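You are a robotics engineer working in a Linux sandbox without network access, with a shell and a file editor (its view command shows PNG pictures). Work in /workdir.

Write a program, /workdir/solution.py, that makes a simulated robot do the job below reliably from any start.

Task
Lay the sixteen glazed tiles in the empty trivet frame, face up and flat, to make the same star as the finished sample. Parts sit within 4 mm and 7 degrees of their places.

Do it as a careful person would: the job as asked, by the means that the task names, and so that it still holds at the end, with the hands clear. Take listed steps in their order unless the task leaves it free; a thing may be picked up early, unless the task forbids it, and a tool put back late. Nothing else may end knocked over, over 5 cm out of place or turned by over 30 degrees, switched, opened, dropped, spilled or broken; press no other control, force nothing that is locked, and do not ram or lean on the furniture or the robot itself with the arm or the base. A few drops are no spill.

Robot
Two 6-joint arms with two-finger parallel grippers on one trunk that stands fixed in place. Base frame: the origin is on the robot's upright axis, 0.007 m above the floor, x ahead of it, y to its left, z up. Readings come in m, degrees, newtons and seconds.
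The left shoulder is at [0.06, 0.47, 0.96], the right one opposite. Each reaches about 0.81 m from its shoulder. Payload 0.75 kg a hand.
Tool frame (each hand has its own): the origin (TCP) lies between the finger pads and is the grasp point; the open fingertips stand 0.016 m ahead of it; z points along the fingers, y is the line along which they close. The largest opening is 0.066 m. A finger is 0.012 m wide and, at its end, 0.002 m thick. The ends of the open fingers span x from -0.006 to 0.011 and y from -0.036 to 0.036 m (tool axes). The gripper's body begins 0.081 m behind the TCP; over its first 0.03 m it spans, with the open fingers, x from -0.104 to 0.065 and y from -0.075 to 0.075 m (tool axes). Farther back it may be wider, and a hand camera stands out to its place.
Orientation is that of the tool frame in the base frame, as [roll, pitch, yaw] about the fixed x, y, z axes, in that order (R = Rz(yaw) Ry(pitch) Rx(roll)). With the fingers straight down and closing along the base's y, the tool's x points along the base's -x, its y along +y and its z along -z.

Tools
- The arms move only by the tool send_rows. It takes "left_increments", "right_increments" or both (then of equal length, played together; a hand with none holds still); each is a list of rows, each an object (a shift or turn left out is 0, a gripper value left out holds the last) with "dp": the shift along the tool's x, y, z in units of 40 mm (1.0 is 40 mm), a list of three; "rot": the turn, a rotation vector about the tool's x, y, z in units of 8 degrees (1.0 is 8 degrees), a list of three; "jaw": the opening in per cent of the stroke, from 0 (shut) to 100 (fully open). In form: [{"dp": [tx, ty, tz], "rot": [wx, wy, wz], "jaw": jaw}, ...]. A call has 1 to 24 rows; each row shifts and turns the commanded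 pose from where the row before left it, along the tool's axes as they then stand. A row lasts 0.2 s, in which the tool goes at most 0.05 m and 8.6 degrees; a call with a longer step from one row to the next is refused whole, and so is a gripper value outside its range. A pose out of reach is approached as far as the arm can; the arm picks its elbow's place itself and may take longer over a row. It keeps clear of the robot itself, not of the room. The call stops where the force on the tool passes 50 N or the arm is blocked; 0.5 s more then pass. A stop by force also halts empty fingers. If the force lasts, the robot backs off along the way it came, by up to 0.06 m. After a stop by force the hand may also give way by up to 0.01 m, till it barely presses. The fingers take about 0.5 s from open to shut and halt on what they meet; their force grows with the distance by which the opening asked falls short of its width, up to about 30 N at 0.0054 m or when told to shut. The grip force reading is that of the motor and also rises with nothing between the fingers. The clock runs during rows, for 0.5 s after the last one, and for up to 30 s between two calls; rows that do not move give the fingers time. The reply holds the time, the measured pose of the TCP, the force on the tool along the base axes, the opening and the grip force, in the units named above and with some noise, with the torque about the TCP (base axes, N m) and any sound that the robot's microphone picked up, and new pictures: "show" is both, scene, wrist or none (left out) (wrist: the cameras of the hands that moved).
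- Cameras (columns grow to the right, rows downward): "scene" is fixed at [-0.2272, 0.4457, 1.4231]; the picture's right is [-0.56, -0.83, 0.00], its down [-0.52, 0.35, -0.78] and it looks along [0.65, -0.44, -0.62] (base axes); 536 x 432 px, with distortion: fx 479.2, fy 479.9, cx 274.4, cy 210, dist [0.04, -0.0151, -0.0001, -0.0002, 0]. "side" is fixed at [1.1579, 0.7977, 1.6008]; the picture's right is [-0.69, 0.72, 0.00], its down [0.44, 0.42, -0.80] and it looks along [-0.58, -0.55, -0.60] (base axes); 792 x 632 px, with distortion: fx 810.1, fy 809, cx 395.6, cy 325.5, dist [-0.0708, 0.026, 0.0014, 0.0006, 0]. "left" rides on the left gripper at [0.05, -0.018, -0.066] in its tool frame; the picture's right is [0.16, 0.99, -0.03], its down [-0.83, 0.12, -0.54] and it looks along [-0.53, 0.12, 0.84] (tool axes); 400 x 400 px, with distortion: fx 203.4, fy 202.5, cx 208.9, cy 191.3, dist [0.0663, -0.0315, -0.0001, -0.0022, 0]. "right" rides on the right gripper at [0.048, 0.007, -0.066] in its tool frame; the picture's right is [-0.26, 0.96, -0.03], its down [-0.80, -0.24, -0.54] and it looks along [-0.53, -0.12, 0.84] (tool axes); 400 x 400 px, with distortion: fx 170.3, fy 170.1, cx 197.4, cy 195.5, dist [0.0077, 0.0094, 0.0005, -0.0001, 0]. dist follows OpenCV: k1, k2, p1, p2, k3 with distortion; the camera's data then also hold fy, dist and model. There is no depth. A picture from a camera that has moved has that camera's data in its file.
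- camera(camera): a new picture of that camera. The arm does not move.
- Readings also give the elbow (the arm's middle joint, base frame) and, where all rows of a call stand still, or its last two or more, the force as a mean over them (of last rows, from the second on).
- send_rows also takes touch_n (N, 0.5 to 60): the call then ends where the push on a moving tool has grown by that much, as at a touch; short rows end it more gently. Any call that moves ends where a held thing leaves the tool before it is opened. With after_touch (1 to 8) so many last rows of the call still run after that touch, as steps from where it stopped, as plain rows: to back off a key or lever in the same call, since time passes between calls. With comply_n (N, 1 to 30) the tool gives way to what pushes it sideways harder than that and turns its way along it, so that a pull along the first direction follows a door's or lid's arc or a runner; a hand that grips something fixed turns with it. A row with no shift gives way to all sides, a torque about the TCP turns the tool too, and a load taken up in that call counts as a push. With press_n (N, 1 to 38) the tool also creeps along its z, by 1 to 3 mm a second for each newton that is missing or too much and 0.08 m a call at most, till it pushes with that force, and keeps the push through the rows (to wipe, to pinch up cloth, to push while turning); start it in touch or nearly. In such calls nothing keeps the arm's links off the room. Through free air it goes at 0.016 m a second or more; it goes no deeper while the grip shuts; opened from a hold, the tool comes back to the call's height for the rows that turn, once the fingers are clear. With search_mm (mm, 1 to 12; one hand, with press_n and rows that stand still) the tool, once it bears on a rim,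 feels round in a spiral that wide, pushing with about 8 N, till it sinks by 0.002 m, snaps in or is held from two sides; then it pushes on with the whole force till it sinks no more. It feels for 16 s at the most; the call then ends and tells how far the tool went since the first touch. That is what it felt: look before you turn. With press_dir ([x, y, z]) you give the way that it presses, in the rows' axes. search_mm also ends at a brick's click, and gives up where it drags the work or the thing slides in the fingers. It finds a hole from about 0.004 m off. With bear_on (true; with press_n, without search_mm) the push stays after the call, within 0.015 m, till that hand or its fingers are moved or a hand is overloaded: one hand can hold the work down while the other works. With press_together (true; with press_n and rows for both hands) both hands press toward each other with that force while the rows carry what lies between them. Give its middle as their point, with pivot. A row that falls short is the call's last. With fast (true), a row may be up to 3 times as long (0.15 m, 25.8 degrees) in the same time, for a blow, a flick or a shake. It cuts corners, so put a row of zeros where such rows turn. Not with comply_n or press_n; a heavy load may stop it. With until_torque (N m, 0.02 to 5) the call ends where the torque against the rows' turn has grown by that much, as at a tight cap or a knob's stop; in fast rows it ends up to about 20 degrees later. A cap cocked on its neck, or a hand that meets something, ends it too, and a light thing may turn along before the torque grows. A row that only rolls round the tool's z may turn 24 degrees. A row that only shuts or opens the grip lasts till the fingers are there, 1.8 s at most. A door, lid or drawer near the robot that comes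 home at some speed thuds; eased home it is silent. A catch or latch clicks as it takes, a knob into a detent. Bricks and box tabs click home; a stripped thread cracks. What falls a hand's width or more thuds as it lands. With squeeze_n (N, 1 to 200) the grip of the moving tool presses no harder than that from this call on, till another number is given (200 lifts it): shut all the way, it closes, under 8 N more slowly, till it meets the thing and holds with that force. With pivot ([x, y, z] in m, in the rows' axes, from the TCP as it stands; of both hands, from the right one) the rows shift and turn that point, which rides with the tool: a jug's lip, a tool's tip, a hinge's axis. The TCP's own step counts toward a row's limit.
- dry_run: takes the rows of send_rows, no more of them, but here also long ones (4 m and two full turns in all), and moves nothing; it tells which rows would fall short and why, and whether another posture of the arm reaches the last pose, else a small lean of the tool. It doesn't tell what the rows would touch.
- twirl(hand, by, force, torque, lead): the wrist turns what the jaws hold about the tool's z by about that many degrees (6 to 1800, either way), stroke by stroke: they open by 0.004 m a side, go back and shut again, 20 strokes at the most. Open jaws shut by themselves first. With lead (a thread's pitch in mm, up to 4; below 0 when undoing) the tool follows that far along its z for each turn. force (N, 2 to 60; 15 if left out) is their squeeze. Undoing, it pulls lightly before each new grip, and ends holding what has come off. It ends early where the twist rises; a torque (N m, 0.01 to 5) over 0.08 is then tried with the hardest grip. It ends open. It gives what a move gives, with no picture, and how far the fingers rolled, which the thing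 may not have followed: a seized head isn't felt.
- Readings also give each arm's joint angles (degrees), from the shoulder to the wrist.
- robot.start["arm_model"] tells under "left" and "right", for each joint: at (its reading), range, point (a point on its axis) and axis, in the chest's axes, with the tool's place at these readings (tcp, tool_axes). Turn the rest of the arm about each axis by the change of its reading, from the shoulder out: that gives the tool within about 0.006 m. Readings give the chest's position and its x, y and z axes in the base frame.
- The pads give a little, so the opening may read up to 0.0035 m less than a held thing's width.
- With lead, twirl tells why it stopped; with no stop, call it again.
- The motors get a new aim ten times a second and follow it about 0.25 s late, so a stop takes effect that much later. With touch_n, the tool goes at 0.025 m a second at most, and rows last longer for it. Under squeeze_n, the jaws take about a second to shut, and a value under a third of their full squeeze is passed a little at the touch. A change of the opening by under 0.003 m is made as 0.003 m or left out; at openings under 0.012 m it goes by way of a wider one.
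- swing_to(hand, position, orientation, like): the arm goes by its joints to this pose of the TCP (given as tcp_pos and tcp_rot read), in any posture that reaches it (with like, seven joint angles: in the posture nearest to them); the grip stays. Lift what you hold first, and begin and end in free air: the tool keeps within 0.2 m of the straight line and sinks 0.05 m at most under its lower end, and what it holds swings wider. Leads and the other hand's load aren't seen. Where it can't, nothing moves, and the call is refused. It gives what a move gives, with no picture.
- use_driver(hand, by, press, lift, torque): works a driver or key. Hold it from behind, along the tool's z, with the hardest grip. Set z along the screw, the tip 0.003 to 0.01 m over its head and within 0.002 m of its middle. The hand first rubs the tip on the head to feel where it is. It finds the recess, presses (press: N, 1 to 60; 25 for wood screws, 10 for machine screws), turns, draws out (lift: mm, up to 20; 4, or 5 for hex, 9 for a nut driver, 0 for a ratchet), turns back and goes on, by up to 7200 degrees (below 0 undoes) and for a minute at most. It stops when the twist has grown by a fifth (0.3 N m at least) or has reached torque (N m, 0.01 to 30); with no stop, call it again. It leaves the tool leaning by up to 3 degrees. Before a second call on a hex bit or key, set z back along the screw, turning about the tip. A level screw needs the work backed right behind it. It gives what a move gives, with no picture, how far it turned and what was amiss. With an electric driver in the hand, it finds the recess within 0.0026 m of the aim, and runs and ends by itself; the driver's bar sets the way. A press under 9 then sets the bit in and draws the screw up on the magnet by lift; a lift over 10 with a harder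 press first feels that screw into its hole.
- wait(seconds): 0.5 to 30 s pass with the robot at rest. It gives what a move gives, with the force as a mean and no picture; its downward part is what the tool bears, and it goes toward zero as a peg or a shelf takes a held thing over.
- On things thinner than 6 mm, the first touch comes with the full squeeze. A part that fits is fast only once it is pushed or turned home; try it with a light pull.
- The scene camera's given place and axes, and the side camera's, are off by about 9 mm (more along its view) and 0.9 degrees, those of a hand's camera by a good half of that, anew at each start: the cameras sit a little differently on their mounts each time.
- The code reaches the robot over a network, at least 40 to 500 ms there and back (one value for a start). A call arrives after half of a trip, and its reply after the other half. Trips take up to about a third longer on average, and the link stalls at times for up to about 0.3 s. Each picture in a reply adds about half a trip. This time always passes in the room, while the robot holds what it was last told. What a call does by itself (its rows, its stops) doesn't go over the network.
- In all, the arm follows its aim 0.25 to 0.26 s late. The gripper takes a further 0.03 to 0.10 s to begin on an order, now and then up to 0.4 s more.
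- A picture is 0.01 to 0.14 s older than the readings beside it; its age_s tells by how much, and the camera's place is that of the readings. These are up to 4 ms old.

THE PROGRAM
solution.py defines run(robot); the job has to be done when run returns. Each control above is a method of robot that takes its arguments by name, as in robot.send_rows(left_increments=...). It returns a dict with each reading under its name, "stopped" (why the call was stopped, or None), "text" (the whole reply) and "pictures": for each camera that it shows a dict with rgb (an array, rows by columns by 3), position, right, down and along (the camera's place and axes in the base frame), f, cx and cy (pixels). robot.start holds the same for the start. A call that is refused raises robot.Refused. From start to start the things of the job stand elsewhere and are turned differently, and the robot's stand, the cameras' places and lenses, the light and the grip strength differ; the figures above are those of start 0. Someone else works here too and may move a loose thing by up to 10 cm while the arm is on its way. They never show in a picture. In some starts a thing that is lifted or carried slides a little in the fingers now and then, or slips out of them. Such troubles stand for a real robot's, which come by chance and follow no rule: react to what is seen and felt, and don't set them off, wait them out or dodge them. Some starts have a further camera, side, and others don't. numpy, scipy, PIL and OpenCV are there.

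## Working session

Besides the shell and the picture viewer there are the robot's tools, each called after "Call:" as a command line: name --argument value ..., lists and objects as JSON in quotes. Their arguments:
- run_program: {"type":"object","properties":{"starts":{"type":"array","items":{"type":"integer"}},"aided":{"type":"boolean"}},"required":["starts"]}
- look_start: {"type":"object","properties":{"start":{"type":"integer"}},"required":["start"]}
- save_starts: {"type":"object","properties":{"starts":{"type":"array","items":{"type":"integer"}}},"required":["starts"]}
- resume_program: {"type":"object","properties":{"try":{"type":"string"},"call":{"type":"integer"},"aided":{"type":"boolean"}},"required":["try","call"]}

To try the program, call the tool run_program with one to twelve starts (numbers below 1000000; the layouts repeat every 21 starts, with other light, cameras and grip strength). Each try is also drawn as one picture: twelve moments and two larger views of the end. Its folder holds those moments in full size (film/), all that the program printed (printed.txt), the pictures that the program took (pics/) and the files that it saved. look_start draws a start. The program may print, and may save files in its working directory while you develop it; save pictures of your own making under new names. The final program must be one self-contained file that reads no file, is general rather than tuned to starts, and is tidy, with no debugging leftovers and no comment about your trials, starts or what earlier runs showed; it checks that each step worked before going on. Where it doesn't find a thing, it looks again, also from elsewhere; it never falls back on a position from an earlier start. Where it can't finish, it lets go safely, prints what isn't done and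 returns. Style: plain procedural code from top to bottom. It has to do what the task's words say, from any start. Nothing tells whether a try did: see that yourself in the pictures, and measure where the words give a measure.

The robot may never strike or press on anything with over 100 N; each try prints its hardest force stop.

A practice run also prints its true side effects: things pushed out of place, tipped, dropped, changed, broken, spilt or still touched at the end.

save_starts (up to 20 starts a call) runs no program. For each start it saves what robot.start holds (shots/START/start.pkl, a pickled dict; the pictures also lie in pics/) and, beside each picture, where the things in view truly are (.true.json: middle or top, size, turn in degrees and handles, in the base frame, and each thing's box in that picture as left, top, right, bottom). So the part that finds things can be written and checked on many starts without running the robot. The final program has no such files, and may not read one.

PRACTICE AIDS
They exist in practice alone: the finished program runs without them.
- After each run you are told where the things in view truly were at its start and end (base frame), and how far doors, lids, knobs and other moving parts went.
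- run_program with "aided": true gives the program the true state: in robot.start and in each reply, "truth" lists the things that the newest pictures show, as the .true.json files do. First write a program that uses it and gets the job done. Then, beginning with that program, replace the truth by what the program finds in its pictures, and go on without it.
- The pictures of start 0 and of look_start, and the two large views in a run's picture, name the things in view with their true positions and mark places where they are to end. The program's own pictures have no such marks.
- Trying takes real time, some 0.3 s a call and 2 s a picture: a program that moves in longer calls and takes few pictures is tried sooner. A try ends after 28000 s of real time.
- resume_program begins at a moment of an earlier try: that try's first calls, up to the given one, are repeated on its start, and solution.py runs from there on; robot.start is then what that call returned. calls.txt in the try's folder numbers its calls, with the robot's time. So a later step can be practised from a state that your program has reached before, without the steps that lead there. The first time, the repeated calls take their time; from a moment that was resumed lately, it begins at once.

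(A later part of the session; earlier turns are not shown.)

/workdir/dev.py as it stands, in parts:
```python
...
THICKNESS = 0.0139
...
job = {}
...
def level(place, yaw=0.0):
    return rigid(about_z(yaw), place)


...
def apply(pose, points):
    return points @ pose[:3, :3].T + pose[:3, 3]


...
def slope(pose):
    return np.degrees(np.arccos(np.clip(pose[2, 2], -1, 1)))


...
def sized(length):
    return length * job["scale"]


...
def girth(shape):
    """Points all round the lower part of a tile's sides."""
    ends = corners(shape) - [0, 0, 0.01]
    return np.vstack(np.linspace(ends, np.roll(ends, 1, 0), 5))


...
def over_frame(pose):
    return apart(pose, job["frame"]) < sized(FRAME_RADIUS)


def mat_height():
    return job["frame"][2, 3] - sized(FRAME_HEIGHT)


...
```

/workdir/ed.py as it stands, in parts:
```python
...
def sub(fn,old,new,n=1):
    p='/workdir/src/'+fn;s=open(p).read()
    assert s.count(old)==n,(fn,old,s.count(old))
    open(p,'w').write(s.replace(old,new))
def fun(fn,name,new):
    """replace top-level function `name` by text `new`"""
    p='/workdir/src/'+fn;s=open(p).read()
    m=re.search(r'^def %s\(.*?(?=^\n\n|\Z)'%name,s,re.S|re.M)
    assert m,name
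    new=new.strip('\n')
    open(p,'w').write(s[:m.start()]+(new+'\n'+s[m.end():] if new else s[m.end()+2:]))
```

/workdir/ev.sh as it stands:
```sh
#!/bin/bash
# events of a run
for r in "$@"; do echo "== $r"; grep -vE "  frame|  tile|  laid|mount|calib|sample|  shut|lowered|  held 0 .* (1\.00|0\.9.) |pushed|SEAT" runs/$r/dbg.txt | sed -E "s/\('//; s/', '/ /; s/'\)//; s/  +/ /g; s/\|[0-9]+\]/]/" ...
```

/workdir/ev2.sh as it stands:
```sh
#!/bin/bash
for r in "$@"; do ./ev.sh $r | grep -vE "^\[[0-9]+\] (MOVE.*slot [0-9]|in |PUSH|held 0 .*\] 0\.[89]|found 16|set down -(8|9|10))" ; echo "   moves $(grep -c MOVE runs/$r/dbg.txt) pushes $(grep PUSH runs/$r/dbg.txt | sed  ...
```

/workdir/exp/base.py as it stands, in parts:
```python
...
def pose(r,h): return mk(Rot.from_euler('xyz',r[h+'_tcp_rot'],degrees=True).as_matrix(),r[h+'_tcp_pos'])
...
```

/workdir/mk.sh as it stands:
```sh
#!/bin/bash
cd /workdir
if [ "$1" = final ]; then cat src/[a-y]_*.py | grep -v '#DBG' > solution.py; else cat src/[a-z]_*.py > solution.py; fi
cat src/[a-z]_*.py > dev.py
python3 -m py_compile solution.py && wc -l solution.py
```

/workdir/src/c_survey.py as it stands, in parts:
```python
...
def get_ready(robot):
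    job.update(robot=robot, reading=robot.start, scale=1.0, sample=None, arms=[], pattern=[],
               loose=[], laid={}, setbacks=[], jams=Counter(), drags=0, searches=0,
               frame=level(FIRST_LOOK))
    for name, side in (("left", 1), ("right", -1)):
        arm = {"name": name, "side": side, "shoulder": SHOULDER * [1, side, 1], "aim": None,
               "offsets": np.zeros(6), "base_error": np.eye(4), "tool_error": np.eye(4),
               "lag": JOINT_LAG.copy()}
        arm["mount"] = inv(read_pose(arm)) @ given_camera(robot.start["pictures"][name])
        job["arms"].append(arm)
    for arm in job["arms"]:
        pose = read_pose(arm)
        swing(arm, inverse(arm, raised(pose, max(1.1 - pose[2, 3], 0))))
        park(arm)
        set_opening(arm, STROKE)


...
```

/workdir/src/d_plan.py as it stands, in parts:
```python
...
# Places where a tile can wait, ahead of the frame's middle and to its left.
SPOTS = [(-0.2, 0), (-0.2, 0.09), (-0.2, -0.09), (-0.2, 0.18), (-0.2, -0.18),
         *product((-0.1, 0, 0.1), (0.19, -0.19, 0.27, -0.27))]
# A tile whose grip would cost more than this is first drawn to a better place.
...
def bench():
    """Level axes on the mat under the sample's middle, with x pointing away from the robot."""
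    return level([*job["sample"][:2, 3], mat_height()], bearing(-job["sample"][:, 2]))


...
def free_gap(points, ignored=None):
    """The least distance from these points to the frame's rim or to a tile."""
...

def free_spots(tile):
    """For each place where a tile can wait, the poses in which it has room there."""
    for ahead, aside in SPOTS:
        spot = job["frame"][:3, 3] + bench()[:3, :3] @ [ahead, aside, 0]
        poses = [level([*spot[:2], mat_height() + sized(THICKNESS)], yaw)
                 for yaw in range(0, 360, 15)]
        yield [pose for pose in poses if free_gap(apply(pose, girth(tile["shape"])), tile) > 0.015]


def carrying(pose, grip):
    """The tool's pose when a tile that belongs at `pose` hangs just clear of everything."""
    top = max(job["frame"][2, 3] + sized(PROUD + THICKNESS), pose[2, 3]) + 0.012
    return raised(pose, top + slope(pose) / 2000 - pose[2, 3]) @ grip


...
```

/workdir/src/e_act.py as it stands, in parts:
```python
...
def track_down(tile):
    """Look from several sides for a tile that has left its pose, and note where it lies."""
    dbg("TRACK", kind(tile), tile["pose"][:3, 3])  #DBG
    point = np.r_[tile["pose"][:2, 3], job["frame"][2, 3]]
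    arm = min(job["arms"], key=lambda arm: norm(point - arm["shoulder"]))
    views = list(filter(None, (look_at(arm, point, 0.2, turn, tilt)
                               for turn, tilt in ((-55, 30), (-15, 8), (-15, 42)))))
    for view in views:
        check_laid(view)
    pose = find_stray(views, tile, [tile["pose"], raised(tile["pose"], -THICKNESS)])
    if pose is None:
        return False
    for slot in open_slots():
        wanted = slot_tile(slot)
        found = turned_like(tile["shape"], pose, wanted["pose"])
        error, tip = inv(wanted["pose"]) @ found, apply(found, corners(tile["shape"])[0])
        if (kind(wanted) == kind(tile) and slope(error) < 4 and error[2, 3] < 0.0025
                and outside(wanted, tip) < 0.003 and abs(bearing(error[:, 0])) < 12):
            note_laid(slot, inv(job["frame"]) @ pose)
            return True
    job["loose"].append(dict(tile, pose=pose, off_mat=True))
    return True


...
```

View /workdir/start0/pics/000_side.png

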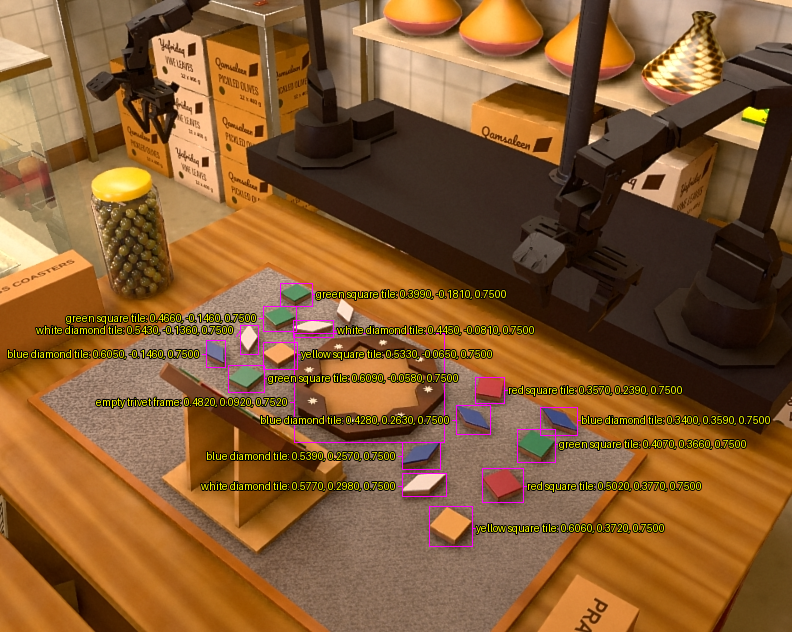

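```bash
cd /workdir && cp -r src src_035 && cat > e.py <<'E'
from ed import *
sub('src/d_plan.py','''SPOTS = [(-0.2, 0), (-0.2, 0.09), (-0.2, -0.09), (-0.2, 0.18), (-0.2, -0.18),
         *product((-0.1, 0, 0.1), (0.19, -0.19, 0.27, -0.27))]''',
'''SPOTS = [*product([-0.2], (0, 0.09, -0.09, 0.18, -0.18)), *product([-0.26], (0, 0.09, -0.09)),
         *product((-0.1, 0, 0.1), (0.19, -0.19, 0.27, -0.27))]''')
fun('src/d_plan.py','free_spots','''def free_spots(tile):
    """For each place where a tile can wait, the poses in which it has room there.

    Places abreast of one where a tile has come to lie aslant, as on the mat's edge, come last.
    """
    def unevenness(spot):
        return sum(abs((spot - place) @ bench()[:3, 0]) < 0.03 for place in job["uneven"])

    spots = [job["frame"][:3, 3] + bench()[:3, :3] @ [ahead, aside, 0] for ahead, aside in SPOTS]
    for spot in sorted(spots, key=unevenness):
        poses = [level([*spot[:2], mat_height() + sized(THICKNESS)], yaw)
                 for yaw in range(0, 360, 15)]
        yield [pose for pose in poses if free_gap(apply(pose, girth(tile["shape"])), tile) > 0.015]
''')
sub('src/e_act.py','''    job["loose"].append(dict(tile, pose=pose, off_mat=True))
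    return True
''','''    if slope(pose) > 10 and not over_frame(pose):
        job["uneven"].append(pose[:3, 3])
    job["loose"].append(dict(tile, pose=pose, off_mat=True))
    return True
''')
sub('src/c_survey.py','''loose=[], laid={}, setbacks=[], jams''','''loose=[], laid={}, setbacks=[], uneven=[], jams''')
E
cat ed.py; python3 e.py; diff -r src src_035; ./mk.sh; cat mock.py | head -120
```

```text
import re
def sub(fn,old,new,n=1):
    p='/workdir/src/'+fn;s=open(p).read()
    assert s.count(old)==n,(fn,old,s.count(old))
    open(p,'w').write(s.replace(old,new))
def fun(fn,name,new):
    """replace top-level function `name` by text `new`"""
    p='/workdir/src/'+fn;s=open(p).read()
    m=re.search(r'^def %s\(.*?(?=^\n\n|\Z)'%name,s,re.S|re.M)
    assert m,name
    new=new.strip('\n')
    open(p,'w').write(s[:m.start()]+(new+'\n'+s[m.end():] if new else s[m.end()+2:]))
1821 solution.py
"""logic test: perfect arm, vision replaced by truth+noise"""
from t17 import *
import dev
W={}
rng=None
def noise(t,r): return motion(rng.normal(size=6)*np.r_[t,r])
class R:
    class Refused(Exception): pass
    def reading(s):
        o={'stopped':None}
        for a in job['arms']:
            p=forward(a,W[a['name']]['q']);n=a['name']
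            o[n+'_tcp_pos']=p[:3,3];o[n+'_tcp_rot']=Rotation.from_matrix(p[:3,:3]).as_euler('xyz',degrees=True);o[n+'_gripper_width']=W[n]['w'];o[n+'_gripper_force']=30*(W[n]['held'] is not None)
        return o
    def swing_to(s,hand,position,orientation,like):
        a=[a for a in job['arms'] if a['name']==hand][0];w=W[hand];aim=np.delete(like,2)
        ta=dict(a,lag=JOINT_LAG);w['q']=np.clip(w['q'],aim-lag(ta,aim,1),aim-lag(ta,aim,-1))+rng.normal(size=6)*.03
        if w['held'] is not None:
            if rng.random()<W['slide']: w['g']=motion(rng.normal(size=6)*[.0015,.0015,.0005,0,0,0])@w['g']@level(PINCH)@rigid(about_y(rng.normal()*3),(0,0,0))@level(-PINCH)
            w['held']['pose']=tool_pose(a,w['q'])@inv(w['g'])
        W['calls']+=1
        return s.reading()
    def wait(s,seconds): return s.reading()
    def send_rows(s,**k):
        (n,rows),=k.items();n=n.split('_')[0];a=[a for a in job['arms'] if a['name']==n][0];w=W[n];o=rows[0]['jaw']*STROKE/100
        T=tool_pose(a,w['q']);tip=apply(T,PINCH)
        if o==0:
            for t in W['tiles']:
                if norm(t['pose'][:3,3]-tip)<.012:
                    w['held']=t;w['g']=noise([.0004,.0004,.0003],[1,1,.4])@inv(t['pose'])@T;o=sized(WIDTH[t['shape']])-.0012
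                    h=bearing(w['g'][:,2]);A=HALF_ANGLE[t['shape']];d=min(((x-h+180)%360-180 for x in (A,-A,180+A,180-A)),key=abs);w['g']=level((0,0,0),d)@w['g']
        elif w['held'] is not None:
            t=w['held'];w['held']=None;t['pose']=level([*t['pose'][:2,3],job['frame'][2,3]+sized(PROUD) if over_frame(t['pose']) else mat_height()+sized(THICKNESS)],bearing(t['pose'][:,0]))
        w['w']=o
        return s.reading()
def true(tile,pose,r=.008):
    c=[t for t in W['tiles'] if kind(t)==kind(tile) and apart(t['pose'],pose)<r];return c[0] if c else None
def m_see_tile(view,tile,pose):
    t=true(tile,pose)
    if t and not over_frame(pose) and rng.random()<W['moved']:
        for _ in range(50):
            P=level(about_z(rng.random()*360)[:,0]*rng.uniform(.03,.1))@t['pose']@level((0,0,0),rng.uniform(-40,40))
            keepl=job['loose'];job['loose']=[x for x in W['tiles'] if x is not t];ok=free_gap(apply(P,girth(t['shape'])))>.003 and not over_frame(P);job['loose']=keepl
            x,y,_=apply(inv(bench()),P[:3,3])
            if ok and (x<-.13 or abs(y)>.17): t['pose']=P;dbg('SOMEONE',P[:2,3]);return None
    return None if t is None else turned_like(t['shape'],t['pose'],pose)@noise([.0003,.0003,.0001],[.05,.05,.3])
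def m_stray(views,tile,h=()):
    c=[t for t in W['tiles'] if kind(t)==kind(tile) and all(apart(t['pose'],k['pose'])>.008 for k in known_tiles())];return c[0]['pose'] if c else None
def m_act(f):
    def g(m):
        t=true(m['tile'],m['tile']['pose']);old=dev.rise;tg=m['target']
        def r(a):
            if t: t['pose']=tg
            old(a)
        dev.rise=r
        try: f(m)
        finally: dev.rise=old
    return g
dev.look=lambda arm:dict(arm=arm,joints=read_joints(arm))
dev.see_tile=m_see_tile;dev.find_stray=m_stray;dev.note_tiles=lambda v:None
dev.see_grip=lambda v,t,g:inv(turned_like(t['shape'],inv(W[v['arm']['name']]['g']),inv(g))@noise([.0002]*3,[.5,.5,.3])) if W[v['arm']['name']]['held'] else None
def m_loc(v,load=()):
    job['frame']=W['frame']@noise([.0003,.0003,0],[0,0,.05]);return job['frame']
dev.locate_frame=m_loc;dev.find_frame=lambda v:W['frame']
dev.push_tile=m_act(dev.push_tile);dev.drag_tile=m_act(dev.drag_tile)
old_nt=dev.nearest_target
def nt(arm,grip,targets):
    o=old_nt(arm,grip,targets)
    if o is None: dbg('NOTARGET',read_joints(arm),[(round(c,1),joints_for(arm,carrying(p,grip))) for c,p in targets[:3]])
    return o
dev.nearest_target=nt
for i in eval('np.r_[%s]'%sys.argv[1]):
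    job.update(support=0,swell=0,rms=0);setup(i);rng=np.random.default_rng(i);DEV['lines']=[]
    W.update(calls=0,frame=job['frame'],slide=.01*(i%2),moved=.06)
    for a in job['arms']:
        W[a['name']]=dict(q=PARKED.copy(),w=STROKE,held=None);a.update(aim=PARKED,lag=JOINT_LAG.copy(),mount=rigid(about_y(-32)@about_z(90),(.049,0,-.066)))
    for _ in range(999):
        P=level([*(job['frame'][:3,3]+bench()[:3,:3]@[rng.uniform(-.12,.1),rng.choice([-1,1])*rng.uniform(.16,.28),0])[:2],job['loose'][0]['pose'][2,3]],rng.random()*360)
        if free_gap(apply(P,girth('diamond')))>.012: break
    job['loose'].append(dict(shape='diamond',colour='white',pose=P))
    W['tiles']=copy.deepcopy(job['loose']);job['robot']=R();job['reading']=job['robot'].reading();t0=time.time()
    try: lay_tiles();res='ok'
    except Stuck as e: res='STUCK %s %s'%(e,[t['pose'][:2,3] for t in job['loose']])
    stand_back()
    T='\n'.join(DEV['lines']);open('v/mock%d.txt'%i,'w').write(T)
    print(i,i%21,res,W['calls'],' '.join('%s=%d'%(k,T.count(k)) for k in ('MOVE','FAILED','BLOCKED','PUSH','DRAG','SOMEONE') if k in T),'%.0fs'%(time.time()-t0),flush=True)Traceback (most recent call last):
  File "/workdir/e.py", line 2, in <module>
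    sub('src/d_plan.py','''SPOTS = [(-0.2, 0), (-0.2, 0.09), (-0.2, -0.09), (-0.2, 0.18), (-0.2, -0.18),
    ~~~^^^^^^^^^^^^^^^^^^^^^^^^^^^^^^^^^^^^^^^^^^^^^^^^^^^^^^^^^^^^^^^^^^^^^^^^^^^^^^^^^^^^^^^^^^^^^^^^^
             *product((-0.1, 0, 0.1), (0.19, -0.19, 0.27, -0.27))]''',
             ^^^^^^^^^^^^^^^^^^^^^^^^^^^^^^^^^^^^^^^^^^^^^^^^^^^^^^^^^
    '''SPOTS = [*product([-0.2], (0, 0.09, -0.09, 0.18, -0.18)), *product([-0.26], (0, 0.09, -0.09)),
    ^^^^^^^^^^^^^^^^^^^^^^^^^^^^^^^^^^^^^^^^^^^^^^^^^^^^^^^^^^^^^^^^^^^^^^^^^^^^^^^^^^^^^^^^^^^^^^^^^
             *product((-0.1, 0, 0.1), (0.19, -0.19, 0.27, -0.27))]''')
             ^^^^^^^^^^^^^^^^^^^^^^^^^^^^^^^^^^^^^^^^^^^^^^^^^^^^^^^^^
  File "/workdir/ed.py", line 3, in sub
    p='/workdir/src/'+fn;s=open(p).read()
                           ~~~~^^^
FileNotFoundError: [Errno 2] No such file or directory: '/workdir/src/src/d_plan.py'
```

```bash
cd /workdir && sed -i "s#'src/#'#" e.py && python3 e.py; diff -r src src_035; ./mk.sh; grep -n "setbacks" t17.py; awk 'length>100 && !/#DBG/' src/[a-e]*.py
```

```text
diff -r src/c_survey.py src_035/c_survey.py
54c54
<                loose=[], laid={}, setbacks=[], uneven=[], jams=Counter(), drags=0, searches=0,
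---
>                loose=[], laid={}, setbacks=[], jams=Counter(), drags=0, searches=0,
diff -r src/d_plan.py src_035/d_plan.py
12c12
< SPOTS = [*product([-0.2], (0, 0.09, -0.09, 0.18, -0.18)), *product([-0.26], (0, 0.09, -0.09)),
---
> SPOTS = [(-0.2, 0), (-0.2, 0.09), (-0.2, -0.09), (-0.2, 0.18), (-0.2, -0.18),
144,152c144,146
<     """For each place where a tile can wait, the poses in which it has room there.
< 
<     Places abreast of one where a tile has come to lie aslant, as on the mat's edge, come last.
<     """
<     def unevenness(spot):
<         return sum(abs((spot - place) @ bench()[:3, 0]) < 0.03 for place in job["uneven"])
< 
<     spots = [job["frame"][:3, 3] + bench()[:3, :3] @ [ahead, aside, 0] for ahead, aside in SPOTS]
<     for spot in sorted(spots, key=unevenness):
---
>     """For each place where a tile can wait, the poses in which it has room there."""
>     for ahead, aside in SPOTS:
>         spot = job["frame"][:3, 3] + bench()[:3, :3] @ [ahead, aside, 0]
diff -r src/e_act.py src_035/e_act.py
40,41d39
<     if slope(pose) > 10 and not over_frame(pose):
<         job["uneven"].append(pose[:3, 3])
1829 solution.py
8:    job.update(scale=fr['size'][0]/.25,frame=level([*fr['centre'][:2],fr['foot_top_z'][1]],fr['yaw']),laid={},drags=0,searches=0,jams=Counter(),setbacks=[],arms=[dict(name=h,side=sd,shoulder=SHOULDER*[1,sd,1],offsets=np.zeros(6),tool_error=np.eye(4)) for h,sd in(('left',1),('right',-1))])
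```

Call:
run_program --starts '[1004]'

```text
start 1004: the program ran to its end; ended at 1224 s after 1024 calls; force stops 0; side effects: none; picture: runs/036_start1004/film.png
truly, at the start (base frame, m): empty trivet frame middle [0.491, 0.051, 0.756], turned -82.0 degrees; green square tile middle [0.401, 0.26, 0.754], turned 75.0 degrees; red square tile middle [0.546, -0.123, 0.754], turned 71.0 degrees; green square tile middle [0.686, 0.284, 0.754], turned 104.0 degrees; yellow square tile middle [0.589, 0.305, 0.754], turned -98.0 degrees; green square tile middle [0.518, 0.299, 0.754], turned -23.0 degrees; red square tile middle [0.623, -0.149, 0.754], turned 95.0 degrees; green square tile middle [0.459, -0.219, 0.754], turned -23.0 degrees; yellow square tile middle [0.384, -0.188, 0.754], turned 38.0 degrees; blue diamond tile middle [0.422, 0.314, 0.754], turned -19.0 degrees; white diamond tile middle [0.598, 0.246, 0.754], turned -160.0 degrees; blue diamond tile middle [0.398, -0.107, 0.754], turned 43.0 degrees; white diamond tile middle [0.654, 0.204, 0.754], turned 52.0 degrees; blue diamond tile middle [0.476, -0.102, 0.754], turned -10.0 degrees; white diamond tile middle [0.511, 0.223, 0.754], turned -128.0 degrees; blue diamond tile middle [0.557, -0.202, 0.754], turned -11.0 degrees
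truly, at the end (base frame, m): empty trivet frame middle [0.491, 0.051, 0.756], turned -82.0 degrees; green square tile middle [0.549, 0.087, 0.762], turned -60.0 degrees; red square tile middle [0.557, 0.035, 0.762], turned 75.0 degrees; green square tile middle [0.431, 0.016, 0.762], turned 31.0 degrees; yellow square tile middle [0.507, 0.116, 0.762], turned -103.0 degrees; green square tile middle [0.455, 0.11, 0.762], turned -59.0 degrees; red square tile middle [0.424, 0.067, 0.762], turned 166.0 degrees; green square tile middle [0.526, -0.007, 0.762], turned -59.0 degrees; yellow square tile middle [0.474, -0.016, 0.762], turned 166.0 degrees; blue diamond tile middle [0.485, 0.088, 0.762], turned 100.0 degrees; white diamond tile middle [0.52, 0.029, 0.762], turned 143.0 degrees; blue diamond tile middle [0.496, 0.015, 0.762], turned -83.0 degrees; white diamond tile middle [0.513, 0.08, 0.762], turned 54.0 degrees; blue diamond tile middle [0.526, 0.056, 0.762], turned 9.0 degrees; white diamond tile middle [0.46, 0.074, 0.762], turned 143.0 degrees; blue diamond tile middle [0.454, 0.046, 0.762], turned 9.0 degrees
All sixteen tiles are laid.
real 1047 s, cpu 32 s, 115 views
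```

```bash
cd /workdir && ./ev2.sh 036; sed -i 's/setbacks=\[\],arms/setbacks=[],uneven=[],arms/' t17.py && sed "s/^    W\['tiles'\]=copy/    job['uneven'].append(job['frame'][:3,3]+bench()[:3,:3]@[-.2,0,0])\n    W['tiles']=copy/" mock.py > mock2.py && (OMP_NUM_THREADS=1 timeout 550 python3 mock2.py 0:21 > o1.txt 2>&1 & OMP_NUM_THREADS=1 timeout 550 python3 mock.py 0:21 > o2.txt 2>&1; wait); cat o1.txt o2.txt
```

```text
== 036
   moves  pushes 
0 0 ok 516 MOVE=17 PUSH=8 17s
1 1 ok 513 MOVE=18 PUSH=6 SOMEONE=2 16s
2 2 ok 471 MOVE=17 PUSH=4 DRAG=1 SOMEONE=1 16s
3 3 ok 419 MOVE=19 PUSH=1 SOMEONE=3 19s
4 4 ok 469 MOVE=17 PUSH=6 SOMEONE=1 19s
5 5 ok 571 MOVE=18 PUSH=3 DRAG=3 SOMEONE=1 23s
6 6 ok 431 MOVE=17 PUSH=3 DRAG=1 SOMEONE=1 15s
7 7 ok 452 MOVE=16 PUSH=5 15s
8 8 ok 670 MOVE=26 PUSH=4 DRAG=2 SOMEONE=7 42s
9 9 ok 429 MOVE=16 BLOCKED=1 PUSH=4 DRAG=1 SOMEONE=1 15s
10 10 ok 460 MOVE=17 PUSH=6 SOMEONE=1 15s
11 11 ok 456 MOVE=17 PUSH=4 DRAG=1 16s
12 12 ok 554 MOVE=18 PUSH=4 DRAG=3 SOMEONE=2 26s
13 13 ok 527 MOVE=18 PUSH=6 DRAG=1 SOMEONE=2 20s
14 14 ok 477 MOVE=16 PUSH=7 14s
15 15 ok 551 MOVE=18 PUSH=5 DRAG=1 SOMEONE=1 18s
16 16 ok 492 MOVE=16 PUSH=10 16s
17 17 ok 395 MOVE=16 PUSH=2 14s
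18 18 ok 531 MOVE=19 PUSH=4 DRAG=1 SOMEONE=2 23s
19 19 ok 419 MOVE=17 PUSH=1 DRAG=1 SOMEONE=1 18s
20 20 ok 595 MOVE=21 PUSH=8 SOMEONE=4 23s
0 0 ok 513 MOVE=17 PUSH=7 15s
1 1 ok 513 MOVE=18 PUSH=6 SOMEONE=2 16s
2 2 ok 471 MOVE=17 PUSH=4 DRAG=1 SOMEONE=1 16s
3 3 ok 419 MOVE=19 PUSH=1 SOMEONE=3 19s
4 4 ok 469 MOVE=17 PUSH=6 SOMEONE=1 16s
5 5 ok 546 MOVE=18 PUSH=2 DRAG=3 SOMEONE=1 22s
6 6 ok 431 MOVE=17 PUSH=3 DRAG=1 SOMEONE=1 15s
7 7 ok 452 MOVE=16 PUSH=5 15s
8 8 ok 682 MOVE=25 PUSH=4 DRAG=2 SOMEONE=6 32s
9 9 ok 429 MOVE=16 BLOCKED=1 PUSH=4 DRAG=1 SOMEONE=1 15s
10 10 ok 460 MOVE=17 PUSH=6 SOMEONE=1 16s
11 11 ok 500 MOVE=17 PUSH=5 DRAG=1 17s
12 12 ok 544 MOVE=18 PUSH=3 DRAG=3 SOMEONE=2 22s
13 13 ok 527 MOVE=18 PUSH=6 DRAG=1 SOMEONE=2 19s
14 14 ok 477 MOVE=16 PUSH=7 14s
15 15 ok 628 MOVE=22 PUSH=3 DRAG=2 SOMEONE=3 23s
16 16 ok 492 MOVE=16 PUSH=10 15s
17 17 ok 395 MOVE=16 PUSH=2 13s
18 18 ok 499 MOVE=18 PUSH=3 DRAG=1 SOMEONE=1 21s
19 19 ok 419 MOVE=17 PUSH=1 DRAG=1 SOMEONE=1 18s
20 20 ok 591 MOVE=21 PUSH=8 SOMEONE=4 22sgrep: runs/036/dbg.txt: No such file or directory
grep: runs/036/dbg.txt: No such file or directory
grep: runs/036/dbg.txt: No such file or directory
```

```bash
cd /workdir && ./mk.sh final && grep -n -i -E "dbg|trace\(|keep\(|truth|open\(|DEV" solution.py; awk 'length>100' solution.py; python3 -m pyflakes solution.py 2>&1 | head; ls runs/036_start1004 | head -20; cat ev.sh ev2.sh; tail -c 600 solution.py; for s in 2017 2018 2019 2021 2022 2027 2028 2035 2036 2023 2025 2032; do echo -n "$((s%21)) "; done
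```

```text
1759 solution.py
python3.13: No module named pyflakes
calls.txt
dbg.txt
film
film.png
log.pkl
pics
printed.txt
solution.py
#!/bin/bash
# events of a run
for r in "$@"; do echo "== $r"; grep -vE "  frame|  tile|  laid|mount|calib|sample|  shut|lowered|  held 0 .* (1\.00|0\.9.) |pushed|SEAT" runs/$r/dbg.txt | sed -E "s/\('//; s/', '/ /; s/'\)//; s/  +/ /g; s/\|[0-9]+\]/]/" | cut -c1-${W:-130}; done
#!/bin/bash
for r in "$@"; do ./ev.sh $r | grep -vE "^\[[0-9]+\] (MOVE.*slot [0-9]|in |PUSH|held 0 .*\] 0\.[89]|found 16|set down -(8|9|10))" ; echo "   moves $(grep -c MOVE runs/$r/dbg.txt) pushes $(grep PUSH runs/$r/dbg.txt | sed -E "s/.*\) ([0-9]+) .*/\1/" | tr '\n' ' ')"; done
  except Hindered:
            stand_back()
            if any(map(loaded, job["arms"])):
                raise
        counts.append(len(job["laid"]))
    raise Stuck("too many moves have failed")


def run(robot):
    try:
        get_ready(robot)
        views = survey()
        read_sample()
        for view in views:
            note_tiles(view)
        lay_tiles()
        print("All sixteen tiles are laid.")
    except (Stuck, robot.Refused, ValueError, cv2.error) as trouble:
        print("Not done, with %d of the sixteen tiles laid: %s." % (len(job["laid"]), trouble))
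    stand_back()
1 2 3 5 6 11 12 19 20 7 9 16 
```

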